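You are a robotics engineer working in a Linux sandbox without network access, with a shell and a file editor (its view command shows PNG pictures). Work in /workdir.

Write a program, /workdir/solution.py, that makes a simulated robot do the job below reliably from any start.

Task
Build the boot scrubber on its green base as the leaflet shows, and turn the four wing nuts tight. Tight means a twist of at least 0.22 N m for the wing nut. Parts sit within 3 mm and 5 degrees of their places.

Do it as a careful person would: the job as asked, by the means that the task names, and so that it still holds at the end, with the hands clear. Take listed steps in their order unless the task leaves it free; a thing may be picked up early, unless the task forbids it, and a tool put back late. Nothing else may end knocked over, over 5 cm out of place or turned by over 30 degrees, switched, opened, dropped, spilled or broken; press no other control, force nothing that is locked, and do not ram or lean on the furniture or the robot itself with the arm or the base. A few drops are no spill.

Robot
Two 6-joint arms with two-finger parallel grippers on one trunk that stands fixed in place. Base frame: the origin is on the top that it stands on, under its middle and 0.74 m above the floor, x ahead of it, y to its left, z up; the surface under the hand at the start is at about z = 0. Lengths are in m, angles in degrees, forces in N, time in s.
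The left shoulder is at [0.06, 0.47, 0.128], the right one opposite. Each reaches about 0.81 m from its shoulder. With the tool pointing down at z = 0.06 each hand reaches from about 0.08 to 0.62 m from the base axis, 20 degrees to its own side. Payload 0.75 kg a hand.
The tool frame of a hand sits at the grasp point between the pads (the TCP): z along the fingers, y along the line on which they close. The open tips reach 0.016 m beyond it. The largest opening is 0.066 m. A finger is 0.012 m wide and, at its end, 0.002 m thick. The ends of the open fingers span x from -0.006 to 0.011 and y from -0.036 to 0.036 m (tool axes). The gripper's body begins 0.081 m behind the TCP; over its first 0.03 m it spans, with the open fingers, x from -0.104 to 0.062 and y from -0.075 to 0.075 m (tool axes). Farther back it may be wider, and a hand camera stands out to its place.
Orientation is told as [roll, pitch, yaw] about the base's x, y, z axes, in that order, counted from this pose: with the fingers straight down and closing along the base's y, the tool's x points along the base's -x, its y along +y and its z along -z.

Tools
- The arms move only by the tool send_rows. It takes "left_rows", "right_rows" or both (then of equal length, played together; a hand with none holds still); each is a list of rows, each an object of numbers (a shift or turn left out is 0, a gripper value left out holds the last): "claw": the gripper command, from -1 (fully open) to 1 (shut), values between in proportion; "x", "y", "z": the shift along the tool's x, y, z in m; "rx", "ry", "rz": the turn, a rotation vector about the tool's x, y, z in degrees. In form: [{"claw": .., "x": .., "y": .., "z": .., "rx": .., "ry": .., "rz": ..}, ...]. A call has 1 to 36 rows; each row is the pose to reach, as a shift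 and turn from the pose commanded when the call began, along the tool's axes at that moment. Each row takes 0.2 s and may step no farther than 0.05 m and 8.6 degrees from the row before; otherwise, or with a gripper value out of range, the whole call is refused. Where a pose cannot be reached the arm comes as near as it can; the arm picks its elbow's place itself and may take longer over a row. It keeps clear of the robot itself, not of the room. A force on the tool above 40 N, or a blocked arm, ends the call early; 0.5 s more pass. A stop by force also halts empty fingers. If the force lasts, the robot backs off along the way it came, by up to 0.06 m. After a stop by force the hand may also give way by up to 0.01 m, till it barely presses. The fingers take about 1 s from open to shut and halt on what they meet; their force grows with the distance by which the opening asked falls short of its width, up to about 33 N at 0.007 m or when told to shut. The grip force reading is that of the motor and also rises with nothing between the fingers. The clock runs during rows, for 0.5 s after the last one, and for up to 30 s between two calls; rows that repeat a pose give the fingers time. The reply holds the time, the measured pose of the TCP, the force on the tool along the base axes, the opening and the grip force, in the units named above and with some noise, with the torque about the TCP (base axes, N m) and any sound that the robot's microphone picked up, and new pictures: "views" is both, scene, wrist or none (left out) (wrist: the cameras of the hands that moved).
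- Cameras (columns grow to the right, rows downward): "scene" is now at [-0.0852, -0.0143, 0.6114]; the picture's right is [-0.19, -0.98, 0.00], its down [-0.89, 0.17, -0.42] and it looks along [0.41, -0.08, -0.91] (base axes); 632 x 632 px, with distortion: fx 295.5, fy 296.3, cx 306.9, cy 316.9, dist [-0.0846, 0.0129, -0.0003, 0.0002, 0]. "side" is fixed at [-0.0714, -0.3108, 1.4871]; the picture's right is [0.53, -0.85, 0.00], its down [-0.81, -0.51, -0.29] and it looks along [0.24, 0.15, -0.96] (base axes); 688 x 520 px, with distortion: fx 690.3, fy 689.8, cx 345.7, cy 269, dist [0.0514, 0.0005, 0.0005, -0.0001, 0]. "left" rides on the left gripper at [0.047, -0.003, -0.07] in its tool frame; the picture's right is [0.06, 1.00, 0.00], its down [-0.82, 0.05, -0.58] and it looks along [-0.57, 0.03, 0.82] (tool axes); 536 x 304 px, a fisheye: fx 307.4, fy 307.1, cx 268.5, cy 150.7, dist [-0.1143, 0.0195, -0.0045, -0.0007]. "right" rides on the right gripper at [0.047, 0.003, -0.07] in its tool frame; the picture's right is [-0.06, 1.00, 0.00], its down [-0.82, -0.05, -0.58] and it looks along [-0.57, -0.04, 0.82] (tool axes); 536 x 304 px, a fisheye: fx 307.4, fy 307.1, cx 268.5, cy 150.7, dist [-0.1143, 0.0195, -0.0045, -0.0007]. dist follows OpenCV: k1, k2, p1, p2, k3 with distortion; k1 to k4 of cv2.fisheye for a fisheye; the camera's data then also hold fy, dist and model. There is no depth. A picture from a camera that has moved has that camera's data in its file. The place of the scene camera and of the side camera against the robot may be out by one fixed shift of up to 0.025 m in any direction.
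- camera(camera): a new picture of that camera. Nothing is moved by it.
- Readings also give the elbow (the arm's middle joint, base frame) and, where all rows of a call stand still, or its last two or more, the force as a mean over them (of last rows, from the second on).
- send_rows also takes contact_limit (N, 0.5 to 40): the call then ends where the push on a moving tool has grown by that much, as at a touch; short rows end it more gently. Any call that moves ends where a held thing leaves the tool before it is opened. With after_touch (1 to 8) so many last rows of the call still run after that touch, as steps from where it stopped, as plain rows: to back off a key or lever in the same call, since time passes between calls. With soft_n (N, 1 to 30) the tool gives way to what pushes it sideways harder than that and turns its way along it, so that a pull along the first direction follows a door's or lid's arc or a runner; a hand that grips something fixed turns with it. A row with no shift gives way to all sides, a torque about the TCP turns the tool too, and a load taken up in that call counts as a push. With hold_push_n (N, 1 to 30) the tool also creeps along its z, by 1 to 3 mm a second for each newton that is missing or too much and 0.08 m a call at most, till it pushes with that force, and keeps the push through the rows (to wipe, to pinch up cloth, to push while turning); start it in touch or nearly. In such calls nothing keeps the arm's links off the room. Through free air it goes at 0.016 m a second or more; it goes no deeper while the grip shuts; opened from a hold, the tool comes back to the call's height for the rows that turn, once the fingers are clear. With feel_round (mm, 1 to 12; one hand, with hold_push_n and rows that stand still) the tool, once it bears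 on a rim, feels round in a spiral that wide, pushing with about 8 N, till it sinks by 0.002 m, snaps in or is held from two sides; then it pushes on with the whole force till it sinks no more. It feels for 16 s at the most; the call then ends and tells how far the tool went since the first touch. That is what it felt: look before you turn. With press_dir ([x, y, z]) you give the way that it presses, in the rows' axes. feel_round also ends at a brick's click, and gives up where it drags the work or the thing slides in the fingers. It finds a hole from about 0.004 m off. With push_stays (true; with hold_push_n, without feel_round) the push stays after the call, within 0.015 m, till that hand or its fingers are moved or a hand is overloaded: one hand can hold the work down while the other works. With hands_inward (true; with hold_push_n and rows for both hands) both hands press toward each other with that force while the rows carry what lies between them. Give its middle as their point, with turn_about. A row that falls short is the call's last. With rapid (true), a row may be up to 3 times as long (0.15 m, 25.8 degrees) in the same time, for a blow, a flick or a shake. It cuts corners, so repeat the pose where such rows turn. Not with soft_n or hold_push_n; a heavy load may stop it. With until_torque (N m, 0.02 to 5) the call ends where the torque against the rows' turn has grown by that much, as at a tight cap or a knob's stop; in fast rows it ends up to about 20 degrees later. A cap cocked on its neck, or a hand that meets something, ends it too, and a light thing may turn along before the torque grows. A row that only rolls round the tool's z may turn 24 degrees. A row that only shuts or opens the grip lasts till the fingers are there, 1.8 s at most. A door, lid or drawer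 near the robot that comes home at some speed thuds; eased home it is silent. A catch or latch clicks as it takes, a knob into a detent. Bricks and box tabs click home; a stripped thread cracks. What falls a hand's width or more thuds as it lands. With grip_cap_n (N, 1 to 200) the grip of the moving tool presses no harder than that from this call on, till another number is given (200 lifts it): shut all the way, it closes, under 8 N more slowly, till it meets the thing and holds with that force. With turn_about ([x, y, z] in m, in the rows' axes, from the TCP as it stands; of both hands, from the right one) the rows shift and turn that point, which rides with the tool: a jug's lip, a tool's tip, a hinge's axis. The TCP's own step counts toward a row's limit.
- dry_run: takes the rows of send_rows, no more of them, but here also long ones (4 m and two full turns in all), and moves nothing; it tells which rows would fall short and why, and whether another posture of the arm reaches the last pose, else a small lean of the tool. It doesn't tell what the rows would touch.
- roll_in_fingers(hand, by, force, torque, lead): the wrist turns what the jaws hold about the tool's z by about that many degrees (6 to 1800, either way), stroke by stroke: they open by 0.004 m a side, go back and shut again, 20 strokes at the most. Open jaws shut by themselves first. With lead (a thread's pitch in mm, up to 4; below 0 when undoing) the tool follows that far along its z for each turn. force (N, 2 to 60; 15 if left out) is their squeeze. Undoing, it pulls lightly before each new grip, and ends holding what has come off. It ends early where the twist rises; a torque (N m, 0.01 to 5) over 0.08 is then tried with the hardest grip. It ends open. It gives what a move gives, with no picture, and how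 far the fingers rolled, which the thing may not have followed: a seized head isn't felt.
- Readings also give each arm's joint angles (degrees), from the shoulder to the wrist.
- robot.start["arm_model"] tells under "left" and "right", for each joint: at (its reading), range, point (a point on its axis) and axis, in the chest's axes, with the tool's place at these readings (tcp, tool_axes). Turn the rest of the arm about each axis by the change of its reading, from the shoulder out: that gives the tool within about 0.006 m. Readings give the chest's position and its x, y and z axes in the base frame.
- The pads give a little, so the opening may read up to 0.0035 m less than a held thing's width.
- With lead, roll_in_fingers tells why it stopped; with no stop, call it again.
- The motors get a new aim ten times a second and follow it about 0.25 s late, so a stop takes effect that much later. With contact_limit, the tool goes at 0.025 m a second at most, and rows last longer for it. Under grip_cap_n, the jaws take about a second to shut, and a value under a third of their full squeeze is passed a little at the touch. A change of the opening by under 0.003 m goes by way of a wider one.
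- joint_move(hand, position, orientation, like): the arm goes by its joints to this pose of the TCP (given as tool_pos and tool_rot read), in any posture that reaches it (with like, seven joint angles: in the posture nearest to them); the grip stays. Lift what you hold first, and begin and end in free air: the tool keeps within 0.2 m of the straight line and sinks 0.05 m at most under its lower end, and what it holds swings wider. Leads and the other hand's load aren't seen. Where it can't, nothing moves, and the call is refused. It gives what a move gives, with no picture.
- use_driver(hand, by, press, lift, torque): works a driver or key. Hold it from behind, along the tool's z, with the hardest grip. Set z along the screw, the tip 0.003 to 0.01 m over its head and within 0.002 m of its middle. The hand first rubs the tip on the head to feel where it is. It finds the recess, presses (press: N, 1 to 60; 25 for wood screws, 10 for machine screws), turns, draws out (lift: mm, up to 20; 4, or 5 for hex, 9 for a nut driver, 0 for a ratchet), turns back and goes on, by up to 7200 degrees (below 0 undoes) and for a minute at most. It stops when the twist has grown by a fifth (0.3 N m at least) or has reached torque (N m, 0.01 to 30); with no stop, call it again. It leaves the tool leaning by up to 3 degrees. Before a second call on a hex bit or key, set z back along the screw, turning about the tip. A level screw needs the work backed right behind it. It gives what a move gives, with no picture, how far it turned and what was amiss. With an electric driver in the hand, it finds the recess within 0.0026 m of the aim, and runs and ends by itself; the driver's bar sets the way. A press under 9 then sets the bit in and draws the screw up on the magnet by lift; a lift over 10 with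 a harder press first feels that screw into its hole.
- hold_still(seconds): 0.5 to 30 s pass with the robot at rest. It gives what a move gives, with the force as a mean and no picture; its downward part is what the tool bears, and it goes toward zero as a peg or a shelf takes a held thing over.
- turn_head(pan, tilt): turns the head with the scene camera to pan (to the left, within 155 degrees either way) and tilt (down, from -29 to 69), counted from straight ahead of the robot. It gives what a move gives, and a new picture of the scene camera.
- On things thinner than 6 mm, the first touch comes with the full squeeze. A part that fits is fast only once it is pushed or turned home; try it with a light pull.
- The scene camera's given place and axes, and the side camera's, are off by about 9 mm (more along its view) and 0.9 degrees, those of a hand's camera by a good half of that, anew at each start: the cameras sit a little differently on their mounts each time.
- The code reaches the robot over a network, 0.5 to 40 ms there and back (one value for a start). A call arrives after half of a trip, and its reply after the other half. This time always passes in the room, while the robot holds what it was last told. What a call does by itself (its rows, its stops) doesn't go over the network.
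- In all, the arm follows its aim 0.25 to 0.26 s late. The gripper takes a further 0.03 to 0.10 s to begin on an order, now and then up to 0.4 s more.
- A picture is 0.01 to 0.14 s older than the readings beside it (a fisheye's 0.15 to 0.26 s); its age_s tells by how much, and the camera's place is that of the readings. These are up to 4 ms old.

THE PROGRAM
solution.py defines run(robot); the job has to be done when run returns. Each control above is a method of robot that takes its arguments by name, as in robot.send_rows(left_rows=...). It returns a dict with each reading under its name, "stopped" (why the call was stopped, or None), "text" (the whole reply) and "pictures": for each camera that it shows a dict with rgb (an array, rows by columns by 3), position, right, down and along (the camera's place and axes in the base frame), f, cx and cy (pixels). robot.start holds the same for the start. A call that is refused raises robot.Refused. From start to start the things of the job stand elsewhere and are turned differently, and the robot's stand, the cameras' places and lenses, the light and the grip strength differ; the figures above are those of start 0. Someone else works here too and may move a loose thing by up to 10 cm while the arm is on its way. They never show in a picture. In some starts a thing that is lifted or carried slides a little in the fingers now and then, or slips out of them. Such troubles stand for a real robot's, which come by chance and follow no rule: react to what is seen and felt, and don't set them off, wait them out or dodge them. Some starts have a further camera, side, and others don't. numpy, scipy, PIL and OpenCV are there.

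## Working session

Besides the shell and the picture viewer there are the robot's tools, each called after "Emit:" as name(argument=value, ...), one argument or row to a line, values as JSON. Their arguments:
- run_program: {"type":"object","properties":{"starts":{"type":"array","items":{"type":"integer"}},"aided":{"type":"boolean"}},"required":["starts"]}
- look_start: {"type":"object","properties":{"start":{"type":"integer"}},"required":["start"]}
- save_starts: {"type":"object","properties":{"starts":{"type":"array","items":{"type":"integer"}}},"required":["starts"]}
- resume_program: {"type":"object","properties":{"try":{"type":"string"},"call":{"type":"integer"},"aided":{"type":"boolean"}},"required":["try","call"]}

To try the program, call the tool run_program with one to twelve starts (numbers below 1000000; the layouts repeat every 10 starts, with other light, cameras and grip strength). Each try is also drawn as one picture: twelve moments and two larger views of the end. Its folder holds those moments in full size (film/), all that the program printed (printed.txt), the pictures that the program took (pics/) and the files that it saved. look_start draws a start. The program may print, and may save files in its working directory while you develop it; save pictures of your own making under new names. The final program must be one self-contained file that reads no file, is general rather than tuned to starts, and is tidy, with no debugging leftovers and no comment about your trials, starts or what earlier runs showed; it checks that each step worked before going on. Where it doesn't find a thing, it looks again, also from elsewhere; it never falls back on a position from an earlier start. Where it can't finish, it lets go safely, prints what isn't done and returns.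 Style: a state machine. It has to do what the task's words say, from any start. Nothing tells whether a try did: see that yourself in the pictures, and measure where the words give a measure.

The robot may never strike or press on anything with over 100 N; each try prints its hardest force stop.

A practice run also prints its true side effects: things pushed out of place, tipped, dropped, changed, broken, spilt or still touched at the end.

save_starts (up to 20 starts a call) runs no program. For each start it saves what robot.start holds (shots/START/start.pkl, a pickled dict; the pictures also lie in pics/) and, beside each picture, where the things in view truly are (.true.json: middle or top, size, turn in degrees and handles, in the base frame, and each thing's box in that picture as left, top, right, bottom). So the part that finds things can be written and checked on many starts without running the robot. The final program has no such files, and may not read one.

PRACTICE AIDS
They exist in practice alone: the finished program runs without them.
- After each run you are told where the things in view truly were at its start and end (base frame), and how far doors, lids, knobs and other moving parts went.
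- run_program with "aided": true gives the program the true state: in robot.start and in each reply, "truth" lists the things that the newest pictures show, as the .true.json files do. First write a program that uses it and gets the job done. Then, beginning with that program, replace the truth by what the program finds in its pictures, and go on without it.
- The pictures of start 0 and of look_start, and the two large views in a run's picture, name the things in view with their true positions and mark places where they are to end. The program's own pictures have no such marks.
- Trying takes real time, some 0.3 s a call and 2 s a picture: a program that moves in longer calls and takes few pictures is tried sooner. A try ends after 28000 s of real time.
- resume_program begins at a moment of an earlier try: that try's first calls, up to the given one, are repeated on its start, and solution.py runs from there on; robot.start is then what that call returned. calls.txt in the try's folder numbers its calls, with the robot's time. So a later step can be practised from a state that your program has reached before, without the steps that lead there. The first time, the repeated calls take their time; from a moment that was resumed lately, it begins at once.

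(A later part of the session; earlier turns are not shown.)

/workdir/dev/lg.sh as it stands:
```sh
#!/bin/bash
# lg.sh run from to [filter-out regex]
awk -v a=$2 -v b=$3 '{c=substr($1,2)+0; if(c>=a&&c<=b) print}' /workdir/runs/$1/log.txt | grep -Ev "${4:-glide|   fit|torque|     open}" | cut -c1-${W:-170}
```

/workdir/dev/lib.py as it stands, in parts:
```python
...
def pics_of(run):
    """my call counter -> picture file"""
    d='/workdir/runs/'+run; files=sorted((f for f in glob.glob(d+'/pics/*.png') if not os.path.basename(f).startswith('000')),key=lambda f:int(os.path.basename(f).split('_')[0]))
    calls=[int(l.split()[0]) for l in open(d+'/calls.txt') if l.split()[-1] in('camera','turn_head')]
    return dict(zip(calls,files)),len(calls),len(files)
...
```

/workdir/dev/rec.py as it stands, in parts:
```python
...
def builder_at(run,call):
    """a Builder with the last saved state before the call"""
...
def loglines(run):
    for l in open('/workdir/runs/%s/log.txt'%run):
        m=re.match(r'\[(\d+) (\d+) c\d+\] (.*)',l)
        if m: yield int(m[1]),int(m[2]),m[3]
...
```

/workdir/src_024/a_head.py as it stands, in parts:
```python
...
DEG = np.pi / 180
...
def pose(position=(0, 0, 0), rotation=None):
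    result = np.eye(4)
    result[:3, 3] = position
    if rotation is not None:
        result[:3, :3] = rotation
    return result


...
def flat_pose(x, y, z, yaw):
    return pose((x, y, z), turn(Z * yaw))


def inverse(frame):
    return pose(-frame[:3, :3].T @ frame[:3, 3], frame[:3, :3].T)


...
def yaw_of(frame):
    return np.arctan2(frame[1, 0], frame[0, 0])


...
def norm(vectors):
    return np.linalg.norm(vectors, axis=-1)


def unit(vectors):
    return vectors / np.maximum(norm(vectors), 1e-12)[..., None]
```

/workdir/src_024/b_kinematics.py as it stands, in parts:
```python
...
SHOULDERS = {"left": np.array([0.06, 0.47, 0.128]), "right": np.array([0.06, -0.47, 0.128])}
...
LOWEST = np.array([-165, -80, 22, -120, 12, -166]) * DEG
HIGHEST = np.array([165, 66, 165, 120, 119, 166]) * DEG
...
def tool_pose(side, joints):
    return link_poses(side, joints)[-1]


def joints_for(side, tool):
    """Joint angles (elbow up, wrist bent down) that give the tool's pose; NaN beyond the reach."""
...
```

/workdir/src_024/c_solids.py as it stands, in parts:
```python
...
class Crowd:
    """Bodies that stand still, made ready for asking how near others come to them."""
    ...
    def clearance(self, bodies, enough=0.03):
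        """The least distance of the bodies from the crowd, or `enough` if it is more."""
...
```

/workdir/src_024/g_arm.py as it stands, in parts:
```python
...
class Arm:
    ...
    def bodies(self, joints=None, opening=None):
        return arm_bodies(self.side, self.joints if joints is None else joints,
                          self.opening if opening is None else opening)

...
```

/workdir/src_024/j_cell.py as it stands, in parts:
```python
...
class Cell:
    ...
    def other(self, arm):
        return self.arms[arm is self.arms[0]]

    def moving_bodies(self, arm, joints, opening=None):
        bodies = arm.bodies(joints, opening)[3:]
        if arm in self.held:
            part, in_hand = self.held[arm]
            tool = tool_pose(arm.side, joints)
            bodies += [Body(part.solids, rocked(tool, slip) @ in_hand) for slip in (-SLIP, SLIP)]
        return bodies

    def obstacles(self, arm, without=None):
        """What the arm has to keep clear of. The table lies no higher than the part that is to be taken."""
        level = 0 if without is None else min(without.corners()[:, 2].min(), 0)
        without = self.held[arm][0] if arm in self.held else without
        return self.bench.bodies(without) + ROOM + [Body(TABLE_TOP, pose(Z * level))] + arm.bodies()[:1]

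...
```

```bash
cd /workdir; for s in 61 66 67; do echo "--- $s"; grep -n "SETBACK\|DROP" runs/024_start$s/log.txt | cut -c1-160 | head -16; done; W=190 dev/lg.sh 024_start61 455 476 "   fit|torque"
```

```text
--- 61
56:[65 152 c11] DROP sole f 0.95 [269. 167. 128.] from base [  5.  67. 126.]
60:[67 154 c12] SETBACK bring Setback('dropped on purpose') 
375:[299 585 c30] DROP spacer f 0.95 [199. -13. 191.] from base [ -67. -110.  188.]
379:[301 587 c30] SETBACK bring Setback('dropped on purpose') 
591:[446 905 c44] SETBACK grasp Setback('the side brush has been moved') 
616:[468 972 c46] SETBACK lay_down Setback('no clear way for the left arm') 
619:[468 972 c46] SETBACK lay_down Setback('no clear way for the left arm') 
622:[468 972 c46] SETBACK lay_down Setback('no clear way for the left arm') 
625:[468 972 c46] SETBACK lay_down Setback('no clear way for the left arm') 
628:[468 972 c46] SETBACK lay_down Setback('no clear way for the left arm') 
631:[468 972 c46] SETBACK lay_down Setback('no clear way for the left arm') 
634:[468 972 c46] SETBACK lay_down Setback('no clear way for the left arm') 
637:[468 972 c46] SETBACK lay_down Setback('no clear way for the left arm') 
--- 66
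376:[300 637 c30] SETBACK grasp Setback('the fingers did not get down') 
610:[491 1053 c41] DROP spacer f 0.67 [305.   6. 152.] from base [ -10. -142.  149.]
614:[493 1056 c41] SETBACK bring Setback('dropped on purpose') 
748:[608 1344 c50] DROP side f 0.66 [165. -86. 251.] from base [-150. -234.  248.]
752:[610 1347 c50] SETBACK bring Setback('dropped on purpose') 
794:[650 1473 c57] SETBACK bring Setback('no clear way for the left arm') 
797:[650 1473 c57] SETBACK lay_down Setback('no clear way for the left arm') 
800:[650 1473 c57] SETBACK lay_down Setback('no clear way for the left arm') 
803:[650 1473 c57] SETBACK lay_down Setback('no clear way for the left arm') 
806:[650 1473 c57] SETBACK lay_down Setback('no clear way for the left arm') 
809:[650 1473 c57] SETBACK lay_down Setback('no clear way for the left arm') 
812:[650 1473 c57] SETBACK lay_down Setback('no clear way for the left arm') 
815:[650 1473 c57] SETBACK lay_down Setback('no clear way for the left arm') 
--- 67
386:[301 686 c38] SETBACK grasp Setback('the scraper bar has been moved') 
436:[339 782 c46] DROP bar f 0.04 [215. 664. 101.] from base [-103.  563.   98.]
439:[341 784 c46] SETBACK bring Setback('dropped on purpose') 
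691:[537 1229 c62] DROP spacer f 0.94 [382. 195. 171.] from base [ 61.  93. 168.]
695:[539 1232 c62] SETBACK bring Setback('dropped on purpose') 
802:[620 1434 c70] SETBACK lay_down Setback('no clear way for the left arm') 
805:[620 1434 c70] SETBACK lay_down Setback('no clear way for the left arm') 
808:[620 1434 c70] SETBACK lay_down Setback('no clear way for the left arm') 
811:[620 1434 c70] SETBACK lay_down Setback('no clear way for the left arm') 
814:[620 1434 c70] SETBACK lay_down Setback('no clear way for the left arm') 
817:[620 1434 c70] SETBACK lay_down Setback('no clear way for the left arm') 
820:[620 1434 c70] SETBACK lay_down Setback('no clear way for the left arm') 
823:[620 1434 c70] SETBACK lay_down Setback('no clear way for the left arm') 
826:[620 1434 c70] SETBACK lay_down Setback('no clear way for the left arm') 
[455 938 c45] stock spa(215,-25) sid(274,-96) sid(176,-182) cov(283,-339) cov(279,-276) win(371,-412) win(355,-184) win(447,73) win(403,204)
[455 938 c46] == grasp left spacer tube seat None tilt 68 at [215. -26.  17.] -90 to [ 80. 125.]
[458 953 c46]    agree 0.79 still_there
[458 953 c46]   still_there True
[459 954 c46]      glide l z 66.3 err [ 0.5 -0.4  2.5 -0.3  0.  -0.1] F [4.0, -6.7, -0.2] o 38.0 
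[460 957 c46]      glide l z 33.4 err [ 0.2  0.3  1.  -0.   0.   0.4] F [4.1, -10.1, -2.1] o 38.0 
[461 959 c46]      glide l z 28.7 err [-0.8  1.  -1.5  0.3  0.1 -0. ] F [-3.3, 6.4, 2.7] o 37.8 
[462 960 c46]      glide l z 28.7 err [-0.1 -1.3 -1.  -0.1 -0.  -0.1] F [-0.7, 2.0, 0.0] o 38.0 
[463 962 c46]      glide l z 28.7 err [ 0.2  0.2 -0.5  0.2 -0.1 -0.2] F [3.3, -7.3, -1.0] o 38.0 
[464 963 c46]      open l 0.0 -> 20.5
[465 965 c46]      glide l z 49.5 err [ 0.8  0.2  1.   0.1 -0.  -0. ] F [1.7, -2.8, -1.7] o 20.5 
[466 967 c46]      glide l z 70.5 err [ 0.1 -0.1  0.1  0.1  0.  -0.1] F [1.2, -1.2, -2.8] o 20.5 
[467 970 c46]      glide l z 90.6 err [-0.1 -0.2 -1.3 -0.1 -0.1  0.2] F [-4.6, 9.7, -1.9] o 20.5 
[468 972 c46]      glide l z 109.3 err [ 0.4  0.3 -1.2  0.  -0.  -0.1] F [-2.9, 6.4, -1.8] o 20.5 
[468 972 c46] == lay_down
[468 972 c46] SETBACK lay_down Setback('no clear way for the left arm') 
[468 972 c46] == recover
[468 972 c46] == lay_down
[468 972 c46] SETBACK lay_down Setback('no clear way for the left arm') 
[468 972 c46] == recover
[468 972 c46] == lay_down
[468 972 c46] SETBACK lay_down Setback('no clear way for the left arm') 
[468 972 c46] == recover
[468 972 c46] == lay_down
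[468 972 c46] SETBACK lay_down Setback('no clear way for the left arm') 
[468 972 c46] == recover
[468 972 c46] == lay_down
[468 972 c46] SETBACK lay_down Setback('no clear way for the left arm') 
[468 972 c46] == recover
[468 972 c46] == lay_down
[468 972 c46] SETBACK lay_down Setback('no clear way for the left arm') 
[468 972 c46] == recover
[468 972 c46] == lay_down
[468 972 c46] SETBACK lay_down Setback('no clear way for the left arm') 
[468 972 c46] == recover
[468 972 c46] == lay_down
[468 972 c46] SETBACK lay_down Setback('no clear way for the left arm') 
[468 972 c46] == give_up
[469 978 c46] !! send_rows stopped in row 25 (left hand): the force on the tool changed by as much as was asked; the  {} []
[469 978 c46]      glide l z 16.0 err [ 0.4  1.1 13.9 -0.2  0.3  0.2] F [0.7, -0.8, 0.1] o 20.1 STOP
[470 980 c46]      open l 32.1 -> 32.1
[470 980 c46] == finish
[471 981 c46]      open l 40.1 -> 40.3
[472 983 c46]      glide l z 50.3 err [ 0.6  1.5  0.9  0.9  0.1 -0.5] F [-0.1, 0.8, -2.0] o 40.3 
[473 985 c46]      glide l z 71.2 err [ 1.5  0.7  8.2  0.3 -0.4 -0.2] F [-1.7, 6.2, -1.4] o 40.3 
[476 999 c47] == report
[476 999 c47] real 1078
```

```bash
cd /workdir; W=190 dev/lg.sh 024_start66 625 650 "   fit|torque" | head -50; echo; W=190 dev/lg.sh 024_start67 600 620 "   fit|torque" | head -36; cat dev/t37.py | head -40
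```

```text
[627 1410 c51]   go_and_see l True
[629 1414 c52]   go_and_see l True
[630 1414 c56]   TRACE side brush True 4 [223. -56.  -2.] up [ 0.01 -0.01  1.  ]
[630 1414 c56] == choose
[635 1435 c56] stock sid(222,-55) sid(332,-128) cov(307,-296) cov(299,-231) win(375,-372) win(491,-252) win(503,-44) win(151,-376)
[635 1435 c56] == grasp left side brush seat 1 tilt 0 at [223. -56.  -2.] 17 to [314. 259.]
[639 1451 c56]    agree 0.91 still_there
[639 1451 c56]   still_there True
[640 1453 c56]      glide l z 71.5 err [ 0.3 -0.3  0.8 -0.3  0.1 -0. ] F [1.2, -8.6, 0.0] o 48.0 
[641 1456 c56]      glide l z 36.5 err [ 0.9  0.1 -0.2 -0.1 -0.1 -0.1] F [0.9, -0.6, 1.5] o 48.0 
[642 1458 c56]      glide l z 31.5 err [-0.9  0.4 -1.6  0.3 -0.  -0.2] F [0.0, 1.6, 1.3] o 48.0 
[643 1459 c56]      glide l z 31.5 err [-1.3  1.6 -2.5  0.6  0.2  0. ] F [0.4, -2.0, -1.9] o 48.0 
[644 1461 c56]      glide l z 31.5 err [ 0.6 -2.   4.3 -0.5 -0.   0.1] F [0.3, 0.6, -2.5] o 48.0 
[645 1463 c56]      glide l z 31.5 err [ 0.7  1.  -3.6  0.6  0.1  0. ] F [-0.7, -0.6, 1.0] o 48.0 
[646 1464 c56]      open l 0.0 -> 33.6
[647 1467 c57]      glide l z 47.6 err [-0.2 -0.1 -0.8 -0.1 -0.  -0. ] F [0.3, -1.0, -4.5] o 33.6 
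[648 1469 c57]      glide l z 66.8 err [ 0.1 -0.9  1.6 -0.1 -0.   0.1] F [0.1, -0.9, -3.7] o 33.6 
[649 1471 c57]      glide l z 88.4 err [-0.1 -0.1 -1.2  0.1  0.  -0. ] F [0.6, -1.2, -4.0] o 33.6 
[650 1473 c57]      glide l z 107.2 err [-0.1  0.3 -0.6  0.   0.   0.1] F [0.2, 0.2, -4.8] o 33.6 
[650 1473 c57] == bring
[650 1473 c57] SETBACK bring Setback('no clear way for the left arm') 
[650 1473 c57] == recover
[650 1473 c57] == lay_down
[650 1473 c57] SETBACK lay_down Setback('no clear way for the left arm') 
[650 1473 c57] == recover
[650 1473 c57] == lay_down
[650 1473 c57] SETBACK lay_down Setback('no clear way for the left arm') 
[650 1473 c57] == recover
[650 1473 c57] == lay_down
[650 1473 c57] SETBACK lay_down Setback('no clear way for the left arm') 
[650 1473 c57] == recover
[650 1473 c57] == lay_down
[650 1473 c57] SETBACK lay_down Setback('no clear way for the left arm') 
[650 1473 c57] == recover
[650 1473 c57] == lay_down
[650 1473 c57] SETBACK lay_down Setback('no clear way for the left arm') 
[650 1473 c57] == recover
[650 1473 c57] == lay_down
[650 1473 c57] SETBACK lay_down Setback('no clear way for the left arm') 
[650 1473 c57] == recover
[650 1473 c57] == lay_down
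[650 1473 c57] SETBACK lay_down Setback('no clear way for the left arm') 
[650 1473 c57] == give_up

[608 1402 c69] stock sid(265,-164) sid(324,-68) cov(271,-360) cov(299,-308) win(499,176) win(595,67) win(507,-48) win(395,-176)
[608 1402 c69] == inspect left side brush seat None tilt 26 at [324. -68.   0.] 178 to [140.  75.]
[610 1415 c70]   go_and_see l True
[611 1415 c70]   pinpoint True [327.4 -69.9   0. ] 178.6
[611 1415 c70] == grasp left side brush seat None tilt 26 at [327. -70.   0.] 179 to [140.  75.]
[613 1421 c70]    agree 0.87 still_there
[613 1421 c70]   still_there True
[614 1422 c70]      glide l z 72.4 err [ 0.4  1.2 -1.1  0.3  0.1  0. ] F [-3.6, 7.5, 0.4] o 47.9 
[615 1425 c70]      glide l z 40.9 err [ 0.4  0.   1.1 -0.  -0.1  0. ] F [-4.2, 8.1, -0.8] o 47.9 
[616 1427 c70]      glide l z 36.5 err [ 0.  -0.8  2.1 -0.1 -0.1  0.1] F [-4.7, 10.3, 1.4] o 47.9 
[617 1428 c70]      glide l z 36.5 err [-0.2 -0.5  2.3 -0.1 -0.  -0.4] F [5.4, -12.8, 0.2] o 47.9 
[618 1430 c70]      glide l z 36.5 err [ 0.5  0.4  0.7 -0.   0.1  0.3] F [-4.2, 10.4, 0.8] o 47.9 
[619 1432 c70]      open l 0.0 -> 33.3
[620 1434 c70]      glide l z 96.0 err [-1.4  0.4 -1.9 -0.   0.1 -0.1] F [0.9, -1.7, -3.4] o 33.3 
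[620 1434 c70] == lay_down
[620 1434 c70] SETBACK lay_down Setback('no clear way for the left arm') 
[620 1434 c70] == recover
[620 1434 c70] == lay_down
[620 1434 c70] SETBACK lay_down Setback('no clear way for the left arm') 
[620 1434 c70] == recover
[620 1434 c70] == lay_down
[620 1434 c70] SETBACK lay_down Setback('no clear way for the left arm') 
[620 1434 c70] == recover
[620 1434 c70] == lay_down
[620 1434 c70] SETBACK lay_down Setback('no clear way for the left arm') 
[620 1434 c70] == recover
[620 1434 c70] == lay_down
[620 1434 c70] SETBACK lay_down Setback('no clear way for the left arm') 
[620 1434 c70] == recover
[620 1434 c70] == lay_down
[620 1434 c70] SETBACK lay_down Setback('no clear way for the left arm') 
[620 1434 c70] == recover
[620 1434 c70] == lay_down
[620 1434 c70] SETBACK lay_down Setback('no clear way for the left arm') 
[620 1434 c70] == recover
[620 1434 c70] == lay_down
from t22 import *
rng=np.random.default_rng(1)
for si,kind in ((0,RED_SOLE),(1,BAR),(2,SPACER),(3,SIDE),(5,NUT)):
  if len(sys.argv)>1 and kind.name[:3] not in sys.argv: continue
  for posture in kind.postures[1:]:
    res=[];tt=[]
    for n in range(10):
        b=layout(n); B=b.bench
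        for step in STEPS[:si]:
            for k in step:
                for p in B.loose(k): p.seat=B.free_seats(k)[0]; p.frame=B.seat_frame(k,p.seat)
        part=B.loose(kind)[0]; home=part.frame[:2,3]
        for _ in range(200):
            xy=home+(B.base.frame[:2,3]-home)*rng.uniform(0,0.8)+rng.normal(0,0.03,2)
            part.frame=flat_pose(*xy,0,rng.uniform(0,6.28))@posture.rest
            if Crowd(B.bodies(part)+ROOM[1:]).clearance([part])>0.002: break
        t=time.time(); m=b.planner.best_move([part],b.arms); tt.append(time.time()-t)
        res.append('NONE(%.2f,%.2f,c%.0f)'%(*xy,1e3*Crowd(B.bodies(part)).clearance([part])) if m is None else 'clear' if m.part is not part else '%s%.0f/z%.0f'%(m.arm.side[0],m.grip.tilt/DEG,Body(part.solids,m.target).corners()[:,2].min()*1e3))
    print(kind.name,*res,'max %.1fs'%max(tt),flush=True)
```

```bash
cd /workdir; cat src/c_solids.py | sed -n 60,121p; cat src/b_kinematics.py; sed -n 1,64p src/e_parts.py; cat dev/lib.py | head -40
```

```text
def plate(outline, ys, material, sharp=True):
    """A piece with the same (x, z) outline between two y, in mm."""
    return Solid(np.array([(x, y, z) for x, z in outline for y in ys]) * MM, material, sharp)


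def mouth(x, y, z, radius, material=HOLE):
    """The opening of a hole in a top face."""
    return lathe(x, y, [(radius, z - 0.05), (radius, z + 0.05)], material)


class Body:
    def __init__(self, solids, frame):
        self.solids, self.frame = solids, frame

    def outline(self, eye):
        """Ends, inner point and material of the edges that bound each piece as seen from the eye."""
        local = np.r_[carry(inverse(self.frame), eye), 1]
        ends, inner, material = [np.zeros((0, 2, 3))], [np.zeros((0, 3))], [np.zeros(0, int)]
        for solid in self.solids:
            if solid.sharp:
                front = solid.faces @ local > 0
                ends.append(solid.ends[front[:, 0] != front[:, 1]])
                inner.append(np.tile(solid.middle, (len(ends[-1]), 1)))
                material.append(np.full(len(ends[-1]), solid.material))
        return np.concatenate(ends), np.concatenate(inner), np.concatenate(material)

    def corners(self):
        return carry(self.frame, np.concatenate([solid.corners for solid in self.solids]))


class Crowd:
    """Bodies that stand still, made ready for asking how near others come to them."""

    def __init__(self, bodies):
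        self.pieces = [(solid, inverse(body.frame), carry(body.frame, solid.wire))
                       for body in bodies for solid in body.solids if solid.material not in (HOLE, RIDGE)]
        self.lows = np.array([wire.min(0) for _, _, wire in self.pieces]).reshape(-1, 3)
        self.highs = np.array([wire.max(0) for _, _, wire in self.pieces]).reshape(-1, 3)

    def clearance(self, bodies, enough=0.03):
        """The least distance of the bodies from the crowd, or `enough` if it is more."""
        for solid, back, wire in Crowd(bodies).pieces:
            apart = np.maximum(self.lows - wire.max(0), wire.min(0) - self.highs).max(1)
            for i in np.flatnonzero(apart < max(enough, 0)):
                other, other_back, other_wire = self.pieces[i]
                enough = min(enough, other.distance(carry(other_back, wire)).min(),
                             solid.distance(carry(back, other_wire)).min())
        return enough


def cast(bodies, eye, rays):
    """Distance to and material of the first thing that each ray meets."""
    depth, material = np.full(len(rays), np.inf), np.full(len(rays), TABLE)
    for body in bodies:
        local_eye, local_rays = carry(inverse(body.frame), eye), rays @ body.frame[:3, :3]
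        for solid in body.solids:
            entry = solid.entry(local_eye, local_rays)
            closer = entry < depth
            depth[closer], material[closer] = entry[closer], solid.material
    return depth, material


# ---------------------------------------------------------------- the arms' build

SHOULDERS = {"left": np.array([0.06, 0.47, 0.128]), "right": np.array([0.06, -0.47, 0.128])}
UPPER_ARM, FOREARM, HAND = np.array([0.06, 0.0, 0.3]), 0.3, 0.1997
LINKS = ((Z, 0 * X), (Y, 0 * X), (Y, UPPER_ARM), (X, FOREARM * X), (Y, 0 * X), (X, 0 * X))
LINK_TO_TOOL = pose(HAND * X, [[0, 0, 1], [0, 1, 0], [-1, 0, 0]])
DOWN = np.diag([-1.0, 1.0, -1.0])
LOWEST = np.array([-165, -80, 22, -120, 12, -166]) * DEG
HIGHEST = np.array([165, 66, 165, 120, 119, 166]) * DEG


def link_poses(side, joints):
    """The poses of the six links and, last, of the tool."""
    frames = [pose(SHOULDERS[side])]
    for (axis, offset), angle in zip(LINKS, joints - np.array([0, 0, np.pi / 2, 0, 0, 0])):
        frames.append(frames[-1] @ pose(offset, turn(axis * angle)))
    return frames[1:] + [frames[-1] @ LINK_TO_TOOL]


def tool_pose(side, joints):
    return link_poses(side, joints)[-1]


def joints_for(side, tool):
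    """Joint angles (elbow up, wrist bent down) that give the tool's pose; NaN beyond the reach."""
    wrist = tool[:3, 3] - HAND * tool[:3, 2] - SHOULDERS[side]
    upper, kink = norm(UPPER_ARM), np.arctan2(UPPER_ARM[0], UPPER_ARM[2])
    cosine = (wrist @ wrist - upper ** 2 - FOREARM ** 2) / (2 * upper * FOREARM)
    if abs(cosine) > 1:
        return np.full(6, np.nan)
    bend, waist = np.arccos(cosine), np.arctan2(wrist[1], wrist[0])
    shoulder = (np.arctan2(np.hypot(wrist[0], wrist[1]), wrist[2]) - kink
                - np.arctan2(FOREARM * np.sin(bend), upper + FOREARM * cosine))
    forearm = turn(Z * waist) @ turn(Y * (shoulder + bend + kink - np.pi / 2))
    rest = forearm.T @ tool[:3, :3] @ LINK_TO_TOOL[:3, :3].T
    return np.array([waist, shoulder, bend + kink, np.arctan2(rest[1, 0], -rest[2, 0]),
                     np.arccos(np.clip(rest[0, 0], -1, 1)), np.arctan2(rest[0, 1], rest[0, 2])])


def jacobian(side, joints):
    """How the tool shifts and turns per radian of each joint."""
    *links, tool = link_poses(side, joints)
    axes = np.array([link[:3, :3] @ axis for link, (axis, _) in zip(links, LINKS)])
    return np.r_[np.cross(axes, [tool[:3, 3] - link[:3, 3] for link in links]).T, axes.T]


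def read_pose(reply, side):
    rotation = Rotation.from_euler("xyz", reply[side + "_tool_rot"], degrees=True).as_matrix()
    return pose(reply[side + "_tool_pos"], rotation @ DOWN)


# ---------------------------------------------------------------- the kit and the hands (mm)

SIGNS = (-1, 1)
STUDS = [(68 * a, 112 * b) for a in SIGNS for b in SIGNS]
STUD_TOP, PIN_TOP, RACK_TOP, FEET = 121, 20, 14, 3 * MM
BASE = ([box((-94.7, 94.7), (-134.6, 134.6), (0, 6), GREEN)]
        + [lathe(x, y, [(10.4, 6), (10.4, 22)], GREEN) for x, y in STUDS]
        + [lathe(x, y, [(3.75, 22), (3.75, STUD_TOP - 0.8), (3, STUD_TOP)], STEEL) for x, y in STUDS]
        + [lathe(68 * a, y, [(2.5, 6), (2.5, PIN_TOP - 2), (1, PIN_TOP)], STEEL, 12)
           for a in SIGNS for y in (-69, -23, 23, 69)])


def sole_brush(colour):
    return [box((-85, 85), (-14, 14), (0, 16), WOOD), box((-46, 46), (-11, 11), (16, 45), colour, False),
            *(mouth(68 * a, 0, 16, 3.3) for a in SIGNS)]


SCRAPER_BAR = [box((-128, 128), (-13, 13), (0, 4), STEEL), box((-91, 91), (10, 13), (4, 31.9), BLADE),
               box((-91, 91), (10, 13), (31.9, 32), RIDGE), *(mouth(112 * a, 0, 4, 4.4, RIDGE) for a in SIGNS)]
SIDE_BRUSH = [box((-85, 85), (-17, 17), (0, 40), WOOD), box((-50, 50), (17, 46), (4, 36), YELLOW, False),
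              *(mouth(68 * a, 0, 40, 4.4) for a in SIGNS)]
COVER_STRIP = [box((-85, 85), (-14, 14), (0, 8), GREEN), *(mouth(68 * a, 0, 8, 4.4) for a in SIGNS)]
RACK = [box((38 * a, 52 * a), (-22, 22), (0, RACK_TOP - 3), CLUTTER, False) for a in SIGNS]
SPACER_TUBE = [lathe(0, 0, [(10.9, 0), (10.9, 35)], BLACK, 24), *(mouth(0, 0, z, 4.5) for z in (0, 35))]
WING = np.array([(8, 2), (15, 5.5), (19.5, 14), (19.3, 17), (17.3, 19), (13.5, 17.7), (8, 11.5)])
WING_NUT = [lathe(0, 0, [(8.8, 0.2), (8.5, 11.9)], STEEL), mouth(0, 0, 12, 8.5, RIDGE), mouth(0, 0, 12.1, 4.4),
            mouth(0, 0, 0.15, 8.7, RIDGE), mouth(0, 0, 0.05, 4.4),
            *(plate(WING * (a, 1), (-1.8, 1.8), BLADE) for a in SIGNS),
            *(plate(np.r_[WING[i:i + 2], WING[i:i + 2] + (0, 0.15)] * (a, 1), (-1.8, 1.8), RIDGE)
              for a in SIGNS for i in (4, 5))]
LEAFLET = [plate([(0, 0), (157, 260), (165, 255), (10, 0)], (-217, 217), PAPER)]
PALM = [box((-20, 20), (-75, 75), (-110, -81), CLUTTER, False), box((-38, 32), (-30, 30), (-225, -95), CLUTTER, False),
        box((-104, -38), (-22, 22), (-140, -98), CLUTTER, False), box((20, 62), (-12, 12), (-92, -72), CLUTTER, False)]
ARM_FOOT = [lathe(0, 0, [(108, -128), (108, -120), (72, -50)], CLUTTER, 8, False),
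            box((-200, -60), (-50, 50), (-128, -60), CLUTTER, False)]
ARM_LINKS = ([box((-32, 32), (-58, 58), (-55, 18), CLUTTER, False)],
             [box((-24, 24), (-42, 42), (-15, 318), CLUTTER, False), box((-24, 80), (-52, 52), (255, 322), CLUTTER, False)],
             [box((-20, 205), (-48, 48), (-22, 24), CLUTTER, False)],
             [box((-100, 18), (-36, 36), (-22, 24), CLUTTER, False)])
POLE = [plate([(-27, 0), (27, 0), (-90, 450), (-170, 450)], (-27, 27), CLUTTER, False), lathe(0, 0, [(50, 0), (50, 30)], CLUTTER, 8, False)]


def finger(side, sections, material):
    """The finger on the given side of a shut hand, from (z, x span, y span) sections."""
    return Solid(np.array([(x, side * y, z) for z, xs, ys in sections for x in xs for y in ys]) * MM,
                 material, material != CLUTTER)


FINGER_TIP = [(16, (-1.4, 8.6), (0, 1.6)), (-25, (-16.3, 16.7), (4.1, 19.5))]
FINGER_ROOT = [(-25, (-17, 17.5), (4, 20)), (-58, (-28, 28), (2, 28)), (-81, (-22, 22), (0, 40))]
FINGER_TIPS = {side: [finger(side, FINGER_TIP, BLACK)] for side in SIGNS}
FINGERS = {side: [finger(side, FINGER_TIP, CLUTTER), finger(side, FINGER_ROOT, CLUTTER)] for side in SIGNS}


def finger_bodies(tool, opening, shapes=FINGERS):
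    return [Body(shapes[side], tool @ pose(side * opening / 2 * Y)) for side in SIGNS]


def arm_bodies(side, joints, opening):
    *links, tool = link_poses(side, joints)
    return [Body(ARM_FOOT, pose(SHOULDERS[side])), *map(Body, ARM_LINKS, links), Body(PALM, tool),
            *finger_bodies(tool, opening)]


import glob,pickle,os,sys,json,time
SRC='/workdir/src'
def source(upto='z'):
    return ''.join(open(f).read() for f in sorted(glob.glob(SRC+'/[a-z]_*.py')) if os.path.basename(f)[0]<=upto)
for _f in sorted(glob.glob(SRC+'/[a-z]_*.py')): exec(compile(open(_f).read(),_f,'exec'))
np.set_printoptions(precision=3,suppress=True,linewidth=170)
from mont import mont
def draw(view,bodies,scene,scale=2,reach=2,crop=None,gamma=1.0):
    im=np.clip((view.rgb[...,::-1]/255)**gamma*255,0,255).astype(np.uint8)
    im=cv2.resize(im,None,fx=scale,fy=scale,interpolation=cv2.INTER_CUBIC)
    for b in bodies:
        e=Edges(view,b,scene)
        if not len(e.points): continue
        off,tr=e.search(reach)
        for p,o,t in zip(e.pixels,off,tr):
            c=(0,255,0) if t>0.25 and abs(o)<0.5 else (0,255,255) if t>0.25 and abs(o)<1 else (0,0,255) if t>0.25 else (255,0,255)
            q=(p+0.5)*scale-0.5
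            cv2.circle(im,(int(q[0]*8),int(q[1]*8)),8,c,-1,cv2.LINE_AA,3)
    if crop is not None:
        x0,y0,x1,y1=[max(0,int(c*scale)) for c in crop]; im=im[y0:y1,x0:x1]
    return im
R0=np.diag([-1.,1,-1])
def tool(r,side): return pose(r[side+'_tool_pos'],Rotation.from_euler('xyz',r[side+'_tool_rot'],degrees=True).as_matrix()@R0)
PAL=np.array([(200,200,200),(0,160,0),(60,140,220),(0,0,0),(0,0,255),(0,255,255),(80,80,80),(255,0,255),(255,255,255),(255,120,0),(255,120,0),(255,120,0)],np.uint8)
def pics_of(run):
    """my call counter -> picture file"""
    d='/workdir/runs/'+run; files=sorted((f for f in glob.glob(d+'/pics/*.png') if not os.path.basename(f).startswith('000')),key=lambda f:int(os.path.basename(f).split('_')[0]))
    calls=[int(l.split()[0]) for l in open(d+'/calls.txt') if l.split()[-1] in('camera','turn_head')]
    return dict(zip(calls,files)),len(calls),len(files)
def load_pic(f):
    p=json.load(open(f[:-4]+'.json')); p['rgb']=cv2.imread(f)[...,::-1]; return p
```

```bash
cd /workdir/dev; cat > t48.py <<'E'
# replay of "no clear way"
from rec import *
def setup(run,call):
    b=builder_at(run,call); M=pickle.load(open('/workdir/runs/%s/moves.pkl'%run,'rb'))
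    L=[(c,t,l) for c,t,l in loglines(run)]; tnow=[t for c,t,l in L if c==call][0]
    for a in b.arms:
        m=[m for m in M if m[0]==a.side and m[3]<=tnow+0.6][-1]; a.reading=m[4]
    return b,M,L
def why(cell,arm,joints):
    out=[]
    names=['fore','wrist','palm','f1','f2','p1','p2']
    obs=cell.obstacles(arm)+cell.other(arm).bodies()
    for n,body in zip(names,cell.moving_bodies(arm,joints)):
        for i,o in enumerate(obs):
            c=Crowd([o]).clearance([body],0.011)
            if c<0.011: out.append('%s-%s:%.0f'%(n,getattr(getattr(o,'kind',None),'name','obs%d/%d'%(i,len(obs))),c*1e3))
    return out
if __name__=='__main__':
  for run,call,xy,yaw in (('024_start66',650,(223,-56),17),('024_start67',620,(327,-70),179),('024_start61',468,(215,-26),-90)):
    b,M,L=setup(run,call); arm=b.arms[0]; cell=b.cell
    print(run,'arm',arm.joints/DEG,arm.tool[:3,3],'other',b.arms[1].tool[:3,3])
    part=min(b.bench.parts,key=lambda p:norm(p.frame[:2,3]*1e3-xy)+1e3*(p.seat is not None)); print(part.kind.name,part.frame[:3,3],yaw_of(part.frame)/DEG)
    arm.opening=0.033
    m=[m for m in M if m[0]=='left' and m[3]<=[t for c,t,l in L if c<=call and 'open l 0.0' in l][-1]+0.6][-1]
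    t0=tool_pose('left',m[4]+arm.offsets)
    if run[-2:]=='67': part.frame=flat_pose(.3274,-.0699,0,178.6*DEG)
    cell.held[arm]=part,inverse(t0)@part.frame
    print(' start',why(cell,arm,arm.joints))
    for h,r in ((0.22,0.5),(0.27,0.4),(0.27,0.28)):
        tool=arm.tool; outward=(tool[:3,3]-SHOULDERS['left'])*(1,1,0)
        spot=SHOULDERS['left']*(1,1,0)+unit(outward)*min(norm(outward),r)
        j=joints_for('left',pose(spot+Z*h,tool[:3,:3])); print('  lifted',h,r,j/DEG)
        if not np.isnan(j).any():
            j=np.clip(j-arm.offsets,LOWEST,HIGHEST)+arm.offsets
            for f in np.linspace(0,1,9)[1:]:
                w=why(cell,arm,arm.joints+(j-arm.joints)*f)
                if w: print('     ',f,w)
E
python3 t48.py
```

```text
024_start66 arm [-79.817  44.4    44.473   0.579  91.023  82.997] [ 0.16  -0.074  0.107] other [ 0.038 -0.719  0.201]
side brush [ 0.223 -0.056 -0.002] 17.341078573300397
 start []
  lifted 0.22 0.5 [-79.839  31.294  45.899   0.593 102.704  83.095]
      0.5 ['p1-obs0/33:8']
      0.625 ['p1-obs0/33:10']
  lifted 0.27 0.4 [-79.897   8.676  70.92    0.588 100.301  83.011]
      0.25 ['p1-obs0/33:1']
      0.375 ['p1-obs0/33:10']
  lifted 0.27 0.28 [-80.021 -14.712  97.765   0.583  96.846  82.852]
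      0.125 ['p1-obs0/33:7', 'p2-obs0/33:10']
      0.25 ['p1-obs0/33:5']
024_start67 arm [-67.841  55.671  29.361  23.753  84.51  -66.798] [ 0.366 -0.07   0.094] other [ 0.038 -0.719  0.2  ]
side brush [ 0.322 -0.068  0.   ] 178.09645737408604
 start []
  lifted 0.22 0.5 [-69.772  20.557  67.193  24.193  82.809 -69.681]
      0.375 ['p1-obs0/33:7', 'p2-obs0/33:7']
      0.5 ['p1-obs0/33:-6']
      0.625 ['p1-obs0/33:7']
  lifted 0.27 0.4 [-72.336   0.73   84.989  24.49   85.715 -71.184]
      0.25 ['p1-obs0/33:6']
      0.375 ['p1-obs0/33:10']
  lifted 0.27 0.28 [-78.095 -21.193 107.331  25.207  87.75  -76.581]
      0.25 ['p1-obs0/33:5']
024_start61 arm [-63.843  53.385  29.442 -17.096 107.423 -41.33 ] [ 0.247 -0.037  0.108] other [ 0.037 -0.719  0.2  ]
spacer tube [ 0.215 -0.026  0.017] -90.01261931530188
 start []
  lifted 0.22 0.5 [-63.392  45.364  22.698 -19.123 121.6   -45.905]
      0.375 ['p2-obs0/33:10']
  lifted 0.27 0.4 [-61.923  16.008  62.779 -17.181 111.842 -40.67 ]
      0.125 ['p1-obs0/33:9', 'p2-obs0/33:10']
      0.25 ['p1-obs0/33:9']
  lifted 0.27 0.28 [-58.946  -8.077  93.353 -15.967 106.462 -35.719]
      0.125 ['p1-obs0/33:8', 'p2-obs0/33:7']
```

```bash
cd /workdir; grep -n "SETBACK\|DROP\|stock\|==" runs/024_start62/log.txt | grep -v "== \(align\|insert\|lower\|verify\|count_in\|bring\|grasp\)" | cut -c1-230 | head -60
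```

```text
2:[0 0 c1] == get_ready
28:[49 127 c10] == choose
30:[52 132 c11] stock sid(269,-228) sid(296,-324) red(289,323) red(285,228) bla(293,144) cov(287,-456) cov(295,-516) scr(398,433) scr(468,216) spa(385,-566) spa(421,-310) spa(469,-418) spa(503,-168) win(483,-528) win(512,-85) win(
31:[52 132 c11] == inspect left black sole brush seat 1 tilt 0 at [293. 144.   0.] 172 to [307.  22.]
45:[64 161 c12] DROP sole f 0.97 [310.  21. 115.] from base [  3.  68. 113.]
48:[66 163 c12] SETBACK bring Setback('dropped on purpose') 
49:[66 163 c12] == recover
51:[67 164 c12] == choose
52:[67 164 c12] == review
56:[71 186 c13] == look_at_seat
62:[75 205 c13] == choose
63:[80 221 c14] stock sid(273,-228) sid(300,-328) red(293,323) red(283,228) cov(289,-456) cov(295,-512) scr(402,433) scr(468,216) spa(389,-566) spa(416,-306) spa(468,-416) spa(505,-168) win(487,-528) win(515,-85) win(345,484) win(
64:[80 221 c14] == inspect left red sole brush seat 1 tilt 0 at [293. 324.   0.] 172 to [310. -24.]
78:[91 246 c15] DROP sole f 0.72 [306.  59. 229.] from base [ -3. 106. 227.]
81:[93 249 c15] SETBACK bring Setback('dropped on purpose') 
82:[93 249 c15] == recover
84:[94 250 c15] == choose
85:[94 250 c15] == review
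104:[114 324 c21] == choose
105:[119 346 c22] stock red(316,-87) sid(269,-228) sid(296,-324) red(285,228) cov(287,-456) cov(295,-512) scr(401,433) scr(468,216) spa(388,-566) spa(419,-308) spa(464,-414) spa(503,-164) win(479,-524) win(419,-468) win(513,-87) w
117:[129 374 c22] == lay_down
123:[137 397 c23] == choose
124:[137 397 c23] == inspect right red sole brush seat 0 tilt 0 at [140.  75.   0.] 45 to [308. -69.]
174:[172 458 c25] == choose
175:[172 458 c25] == inspect left red sole brush seat 1 tilt 0 at [285. 228.   0.] 161 to [308. -23.]
227:[208 526 c27] == choose
228:[208 526 c27] == search
229:[215 547 c28] stock sid(271,-228) sid(296,-324) cov(295,-512) cov(287,-456) scr(400,433) scr(468,216) spa(389,-566) spa(416,-306) spa(464,-414) spa(503,-166) win(515,-85) win(483,-528) win(471,440) win(423,-468) win(447,448) w
230:[215 547 c28] == choose
231:[215 547 c28] == search
247:[227 588 c33] == choose
248:[227 588 c33] == search
249:[276 721 c37] == choose
250:[276 721 c37] == search
251:[276 721 c37] SETBACK search Setback('no black sole brush is found that can be taken') 
252:[276 721 c37] == recover
253:[276 721 c37] == choose
254:[276 721 c37] == review
258:[279 734 c37] == choose
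259:[283 747 c38] stock sid(269,-228) sid(296,-328) cov(299,-516) cov(289,-456) scr(397,433) scr(468,216) spa(387,-567) spa(417,-308) spa(466,-416) spa(504,-165) win(419,-468) win(479,-528) win(473,-346) win(515,-83)
260:[283 747 c38] == search
261:[288 762 c39] stock sid(273,-228) sid(294,-328) cov(289,-456) cov(299,-516) scr(402,433) scr(468,216) spa(387,-564) spa(419,-308) spa(471,-416) spa(503,-168) win(423,-468) win(483,-528) win(515,-87) win(477,-348) win(351,480) 
262:[288 762 c39] == choose
263:[288 762 c39] == search
279:[300 803 c44] == choose
280:[300 803 c44] == search
281:[349 936 c47] == choose
282:[349 936 c47] == search
283:[349 936 c47] SETBACK search Setback('no black sole brush is found that can be taken') 
284:[349 936 c47] == recover
285:[349 936 c47] == choose
286:[349 936 c47] == review
290:[352 949 c48] == choose
291:[356 962 c49] stock sid(267,-228) sid(296,-324) cov(291,-456) cov(299,-512) scr(397,433) scr(468,216) spa(391,-572) spa(419,-306) spa(469,-417) spa(503,-168) win(475,-348) win(483,-528) win(419,-468) win(515,-85)
292:[356 962 c49] == search
293:[361 977 c50] stock sid(271,-228) sid(300,-326) cov(291,-456) cov(295,-512) scr(398,437) scr(468,216) spa(389,-566) spa(423,-308) spa(471,-416) spa(503,-168) win(421,-468) win(475,-344) win(515,-87) win(343,484) win(483,-532) 
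294:[361 977 c50] == choose
295:[361 977 c50] == search
311:[373 1018 c55] == choose
312:[373 1018 c55] == search
```

```bash
cd /workdir; cat > dev/t49.py <<'E'
from rec import *
run=sys.argv[1]; P=pics_of(run)[0]
ims=[cv2.imread(P[int(c)]) for c in sys.argv[2:]]
h=max(i.shape[0] for i in ims)
rows=[np.hstack([np.pad(i,((0,h-i.shape[0]),(0,0),(0,0))) for i in ims[k:k+3]]) for k in range(0,len(ims),3)]
w=max(r.shape[1] for r in rows)
cv2.imwrite('/workdir/v/a.jpg',np.vstack([np.pad(r,((0,0),(0,w-r.shape[1]),(0,0))) for r in rows]),[1,88])
E
cd dev; python3 t49.py 024_start62 50 51 52; cat ../src/f_search.py | sed -n 1,135p
```

```text
# ---------------------------------------------------------------- finding things by their colours

REWARDS = np.zeros((12, 12), np.float32)
REWARDS[:, TABLE] = -1
REWARDS[np.diag_indices(12)] = 1
REWARDS[TABLE] = np.where(np.arange(12) == TABLE, 0, -1)
REWARDS[TABLE, CLUTTER] = REWARDS[CLUTTER] = 0
REWARDS[STEEL, (PAPER, GREEN)] = 0.5
REWARDS[BLADE, (TABLE, PAPER, STEEL)] = (0, 0.7, 1)
REWARDS[PAPER, STEEL] = -1


class Pattern:
    """Points inside a shape, level by level, with the material that a camera should see there."""

    def __init__(self, slices, spacing, period=2 * np.pi):
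        """A slice is (material, share of the score, x span, y span, z), in mm."""
        self.groups = []
        for material, share, xs, ys, z in slices:
            axes = [np.linspace(*span, max(2, round(abs(span[1] - span[0]) / spacing) + 1)) for span in (xs, ys)]
            points = np.array(list(itertools.product(*axes))) * MM
            self.groups.append((material, share / len(points), points, z * MM))
        self.anchor = self.groups[0][2].mean(0)
        radius = max(norm(points).max() for _, _, points, _ in self.groups)
        self.yaw_step, self.period = min(5 * MM / radius, 20 * DEG), period


class Ground:
    """The pictures' labels laid out flat over a patch of the table, at any height."""

    def __init__(self, views, centre=(0.375, 0.0), half=(0.5, 0.9), cell=4 * MM):
        self.views, self.cell, self.labels = views, cell, [view.labels.copy() for view in views]
        self.corner = np.asarray(centre, float)[:2] - half
        self.shape = tuple(np.round(2 * np.broadcast_to(half, 2) / cell).astype(int))
        self.cells = self.corner + cell * np.indices(self.shape).reshape(2, -1).T
        self.pixels = {}
        for view, labels in zip(views, self.labels):
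            labels[view.silhouette(view.screens, 4)] = CLUTTER

    def explain(self, bodies, grow=2):
        """Takes known things out of the search."""
        for view, labels in zip(self.views, self.labels):
            labels[view.silhouette(bodies, grow)] = CLUTTER

    def crop_to_table(self):
        """Takes the wall and the floor out of the search."""
        for view, labels in zip(self.views, self.labels):
            _, patches, stats, _ = cv2.connectedComponentsWithStats(
                cv2.erode((labels == TABLE).astype(np.uint8), np.ones((3, 3), np.uint8)))
            pixels = np.argwhere((stats[:, cv2.CC_STAT_AREA] > 1500)[patches] & (patches > 0))[:, ::-1]
            inside = np.zeros_like(labels)
            if len(pixels):
                cv2.fillConvexPoly(inside, cv2.convexHull(pixels.astype(np.int32)), 1)
            labels[cv2.erode(inside, np.ones((5, 5), np.uint8)) == 0] = CLUTTER

    def layer(self, height):
        height = round(height, 3)
        if height not in self.pixels:
            points = np.c_[self.cells, np.full(len(self.cells), height)]
            index, best, first = np.full(len(points), -1, np.int32), np.full(len(points), 0.4), 0
            for view in self.views:
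                pixels, central = view.project(points), unit(points - view.eye) @ view.frame[:3, 2]
                better = view.shows(pixels) & (central > best)
                index[better] = first + np.round(pixels[better]) @ (1, view.rgb.shape[1])
                best[better], first = central[better], first + view.labels.size
            self.pixels[height] = index
        return np.concatenate([labels.ravel() for labels in self.labels] + [[CLUTTER]])[self.pixels[height]]

    def best(self, pattern, level=0.0, allowed=on_table, yaws=None):
        """The best score and pose of a pattern that rests at the given level.

        The middle of the pattern's first slice has to lie on its own colour, at an allowed place."""
        rewards = [REWARDS[material][self.layer(level + z)] * share for material, share, _, z in pattern.groups]
        anchor = pattern.anchor
        seeds = np.flatnonzero((rewards[0] > 0) & allowed(self.cells))
        seeds = seeds[::len(seeds) // 1500 + 1]
        if yaws is None:
            yaws = np.arange(0, pattern.period, pattern.yaw_step)
        best = (-1.0, None)
        for yaw in yaws if len(seeds) else ():
            spin = turn(Z * yaw)[:2, :2]
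            score = 0
            for reward, (_, _, points, _) in zip(rewards, pattern.groups):
                steps = np.round((points - anchor) @ spin.T / self.cell).astype(int) @ (self.shape[1], 1)
                score = score + reward.take(seeds[:, None] + steps, mode="clip").sum(1)
            if score.max() > best[0]:
                middle = self.cells[seeds[score > score.max() - 0.01]]
                middle = middle[norm(middle - self.cells[seeds[score.argmax()]]) < 15 * MM].mean(0)
                best = (score.max(), flat_pose(*(middle - spin @ anchor), level, yaw))
        return best


def agreement(view, body, scene):
    """How well the picture's colours suit the body where it should show: from -1 to 1."""
    pixels = np.argwhere(view.silhouette([body]) & ~view.silhouette(view.screens, 3))[:, ::-1]
    pixels = pixels[::len(pixels) // 700 + 1]
    pixels = pixels[view.shows(pixels)]
    if len(pixels) < 10:
        return 0.0
    rays = view.rays(pixels)
    depth, material = cast([body], view.eye, rays)
    visible = np.isfinite(depth) & (depth <= cast(scene, view.eye, rays)[0])
    return REWARDS[material, view.labels[pixels[:, 1], pixels[:, 0]]][visible].sum() / (visible.sum() + 1)


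def skin(solids, count, random):
    """Points spread evenly over the outside of a shape, with their normals and materials."""
    solids = [solid for solid in solids if solid.material not in (HOLE, RIDGE)]
    corners = Body(solids, pose()).corners()
    points = random.uniform(corners.min(0) - MM, corners.max(0) + MM, (60 * count, 3))
    distances = np.array([solid.distance(points) for solid in solids])
    chosen = np.flatnonzero(abs(distances.min(0) - 0.5 * MM) < 0.5 * MM)[:count]
    owners = [solids[index] for index in distances.argmin(0)[chosen]]
    normals = [solid.planes[(solid.planes @ np.r_[point, 1]).argmax(), :3] for solid, point in zip(owners, points[chosen])]
    return points[chosen], np.array(normals), np.array([solid.material for solid in owners])


class Traces:
    """What pictures from several sides show that the known things do not explain."""

    def __init__(self, views, scene):
        self.views, self.depths, self.gains, self.random = views, [], [], np.random.default_rng(0)
        matches = np.maximum(REWARDS, np.eye(12, dtype=np.float32))
        for view in views:
            pixels = np.indices(view.labels.shape)[::-1].reshape(2, -1).T
            depth, expected = cast(scene + view.screens, view.eye, view.rays(pixels))
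            fitting, explained = matches[:, view.labels.ravel()], matches[expected, view.labels.ravel()]
            gains = fitting - explained + 0.25 * (1 - fitting) * (1 - explained)
            self.gains.append(gains * ((expected != CLUTTER) & view.shows(pixels)))
            self.depths.append(depth)

    def gain(self, points, materials, normals=None):
        """How much better the pictures are explained by the materials at the points, on average."""
        total = 0
        for view, depth, gains in zip(self.views, self.depths, self.gains):
```

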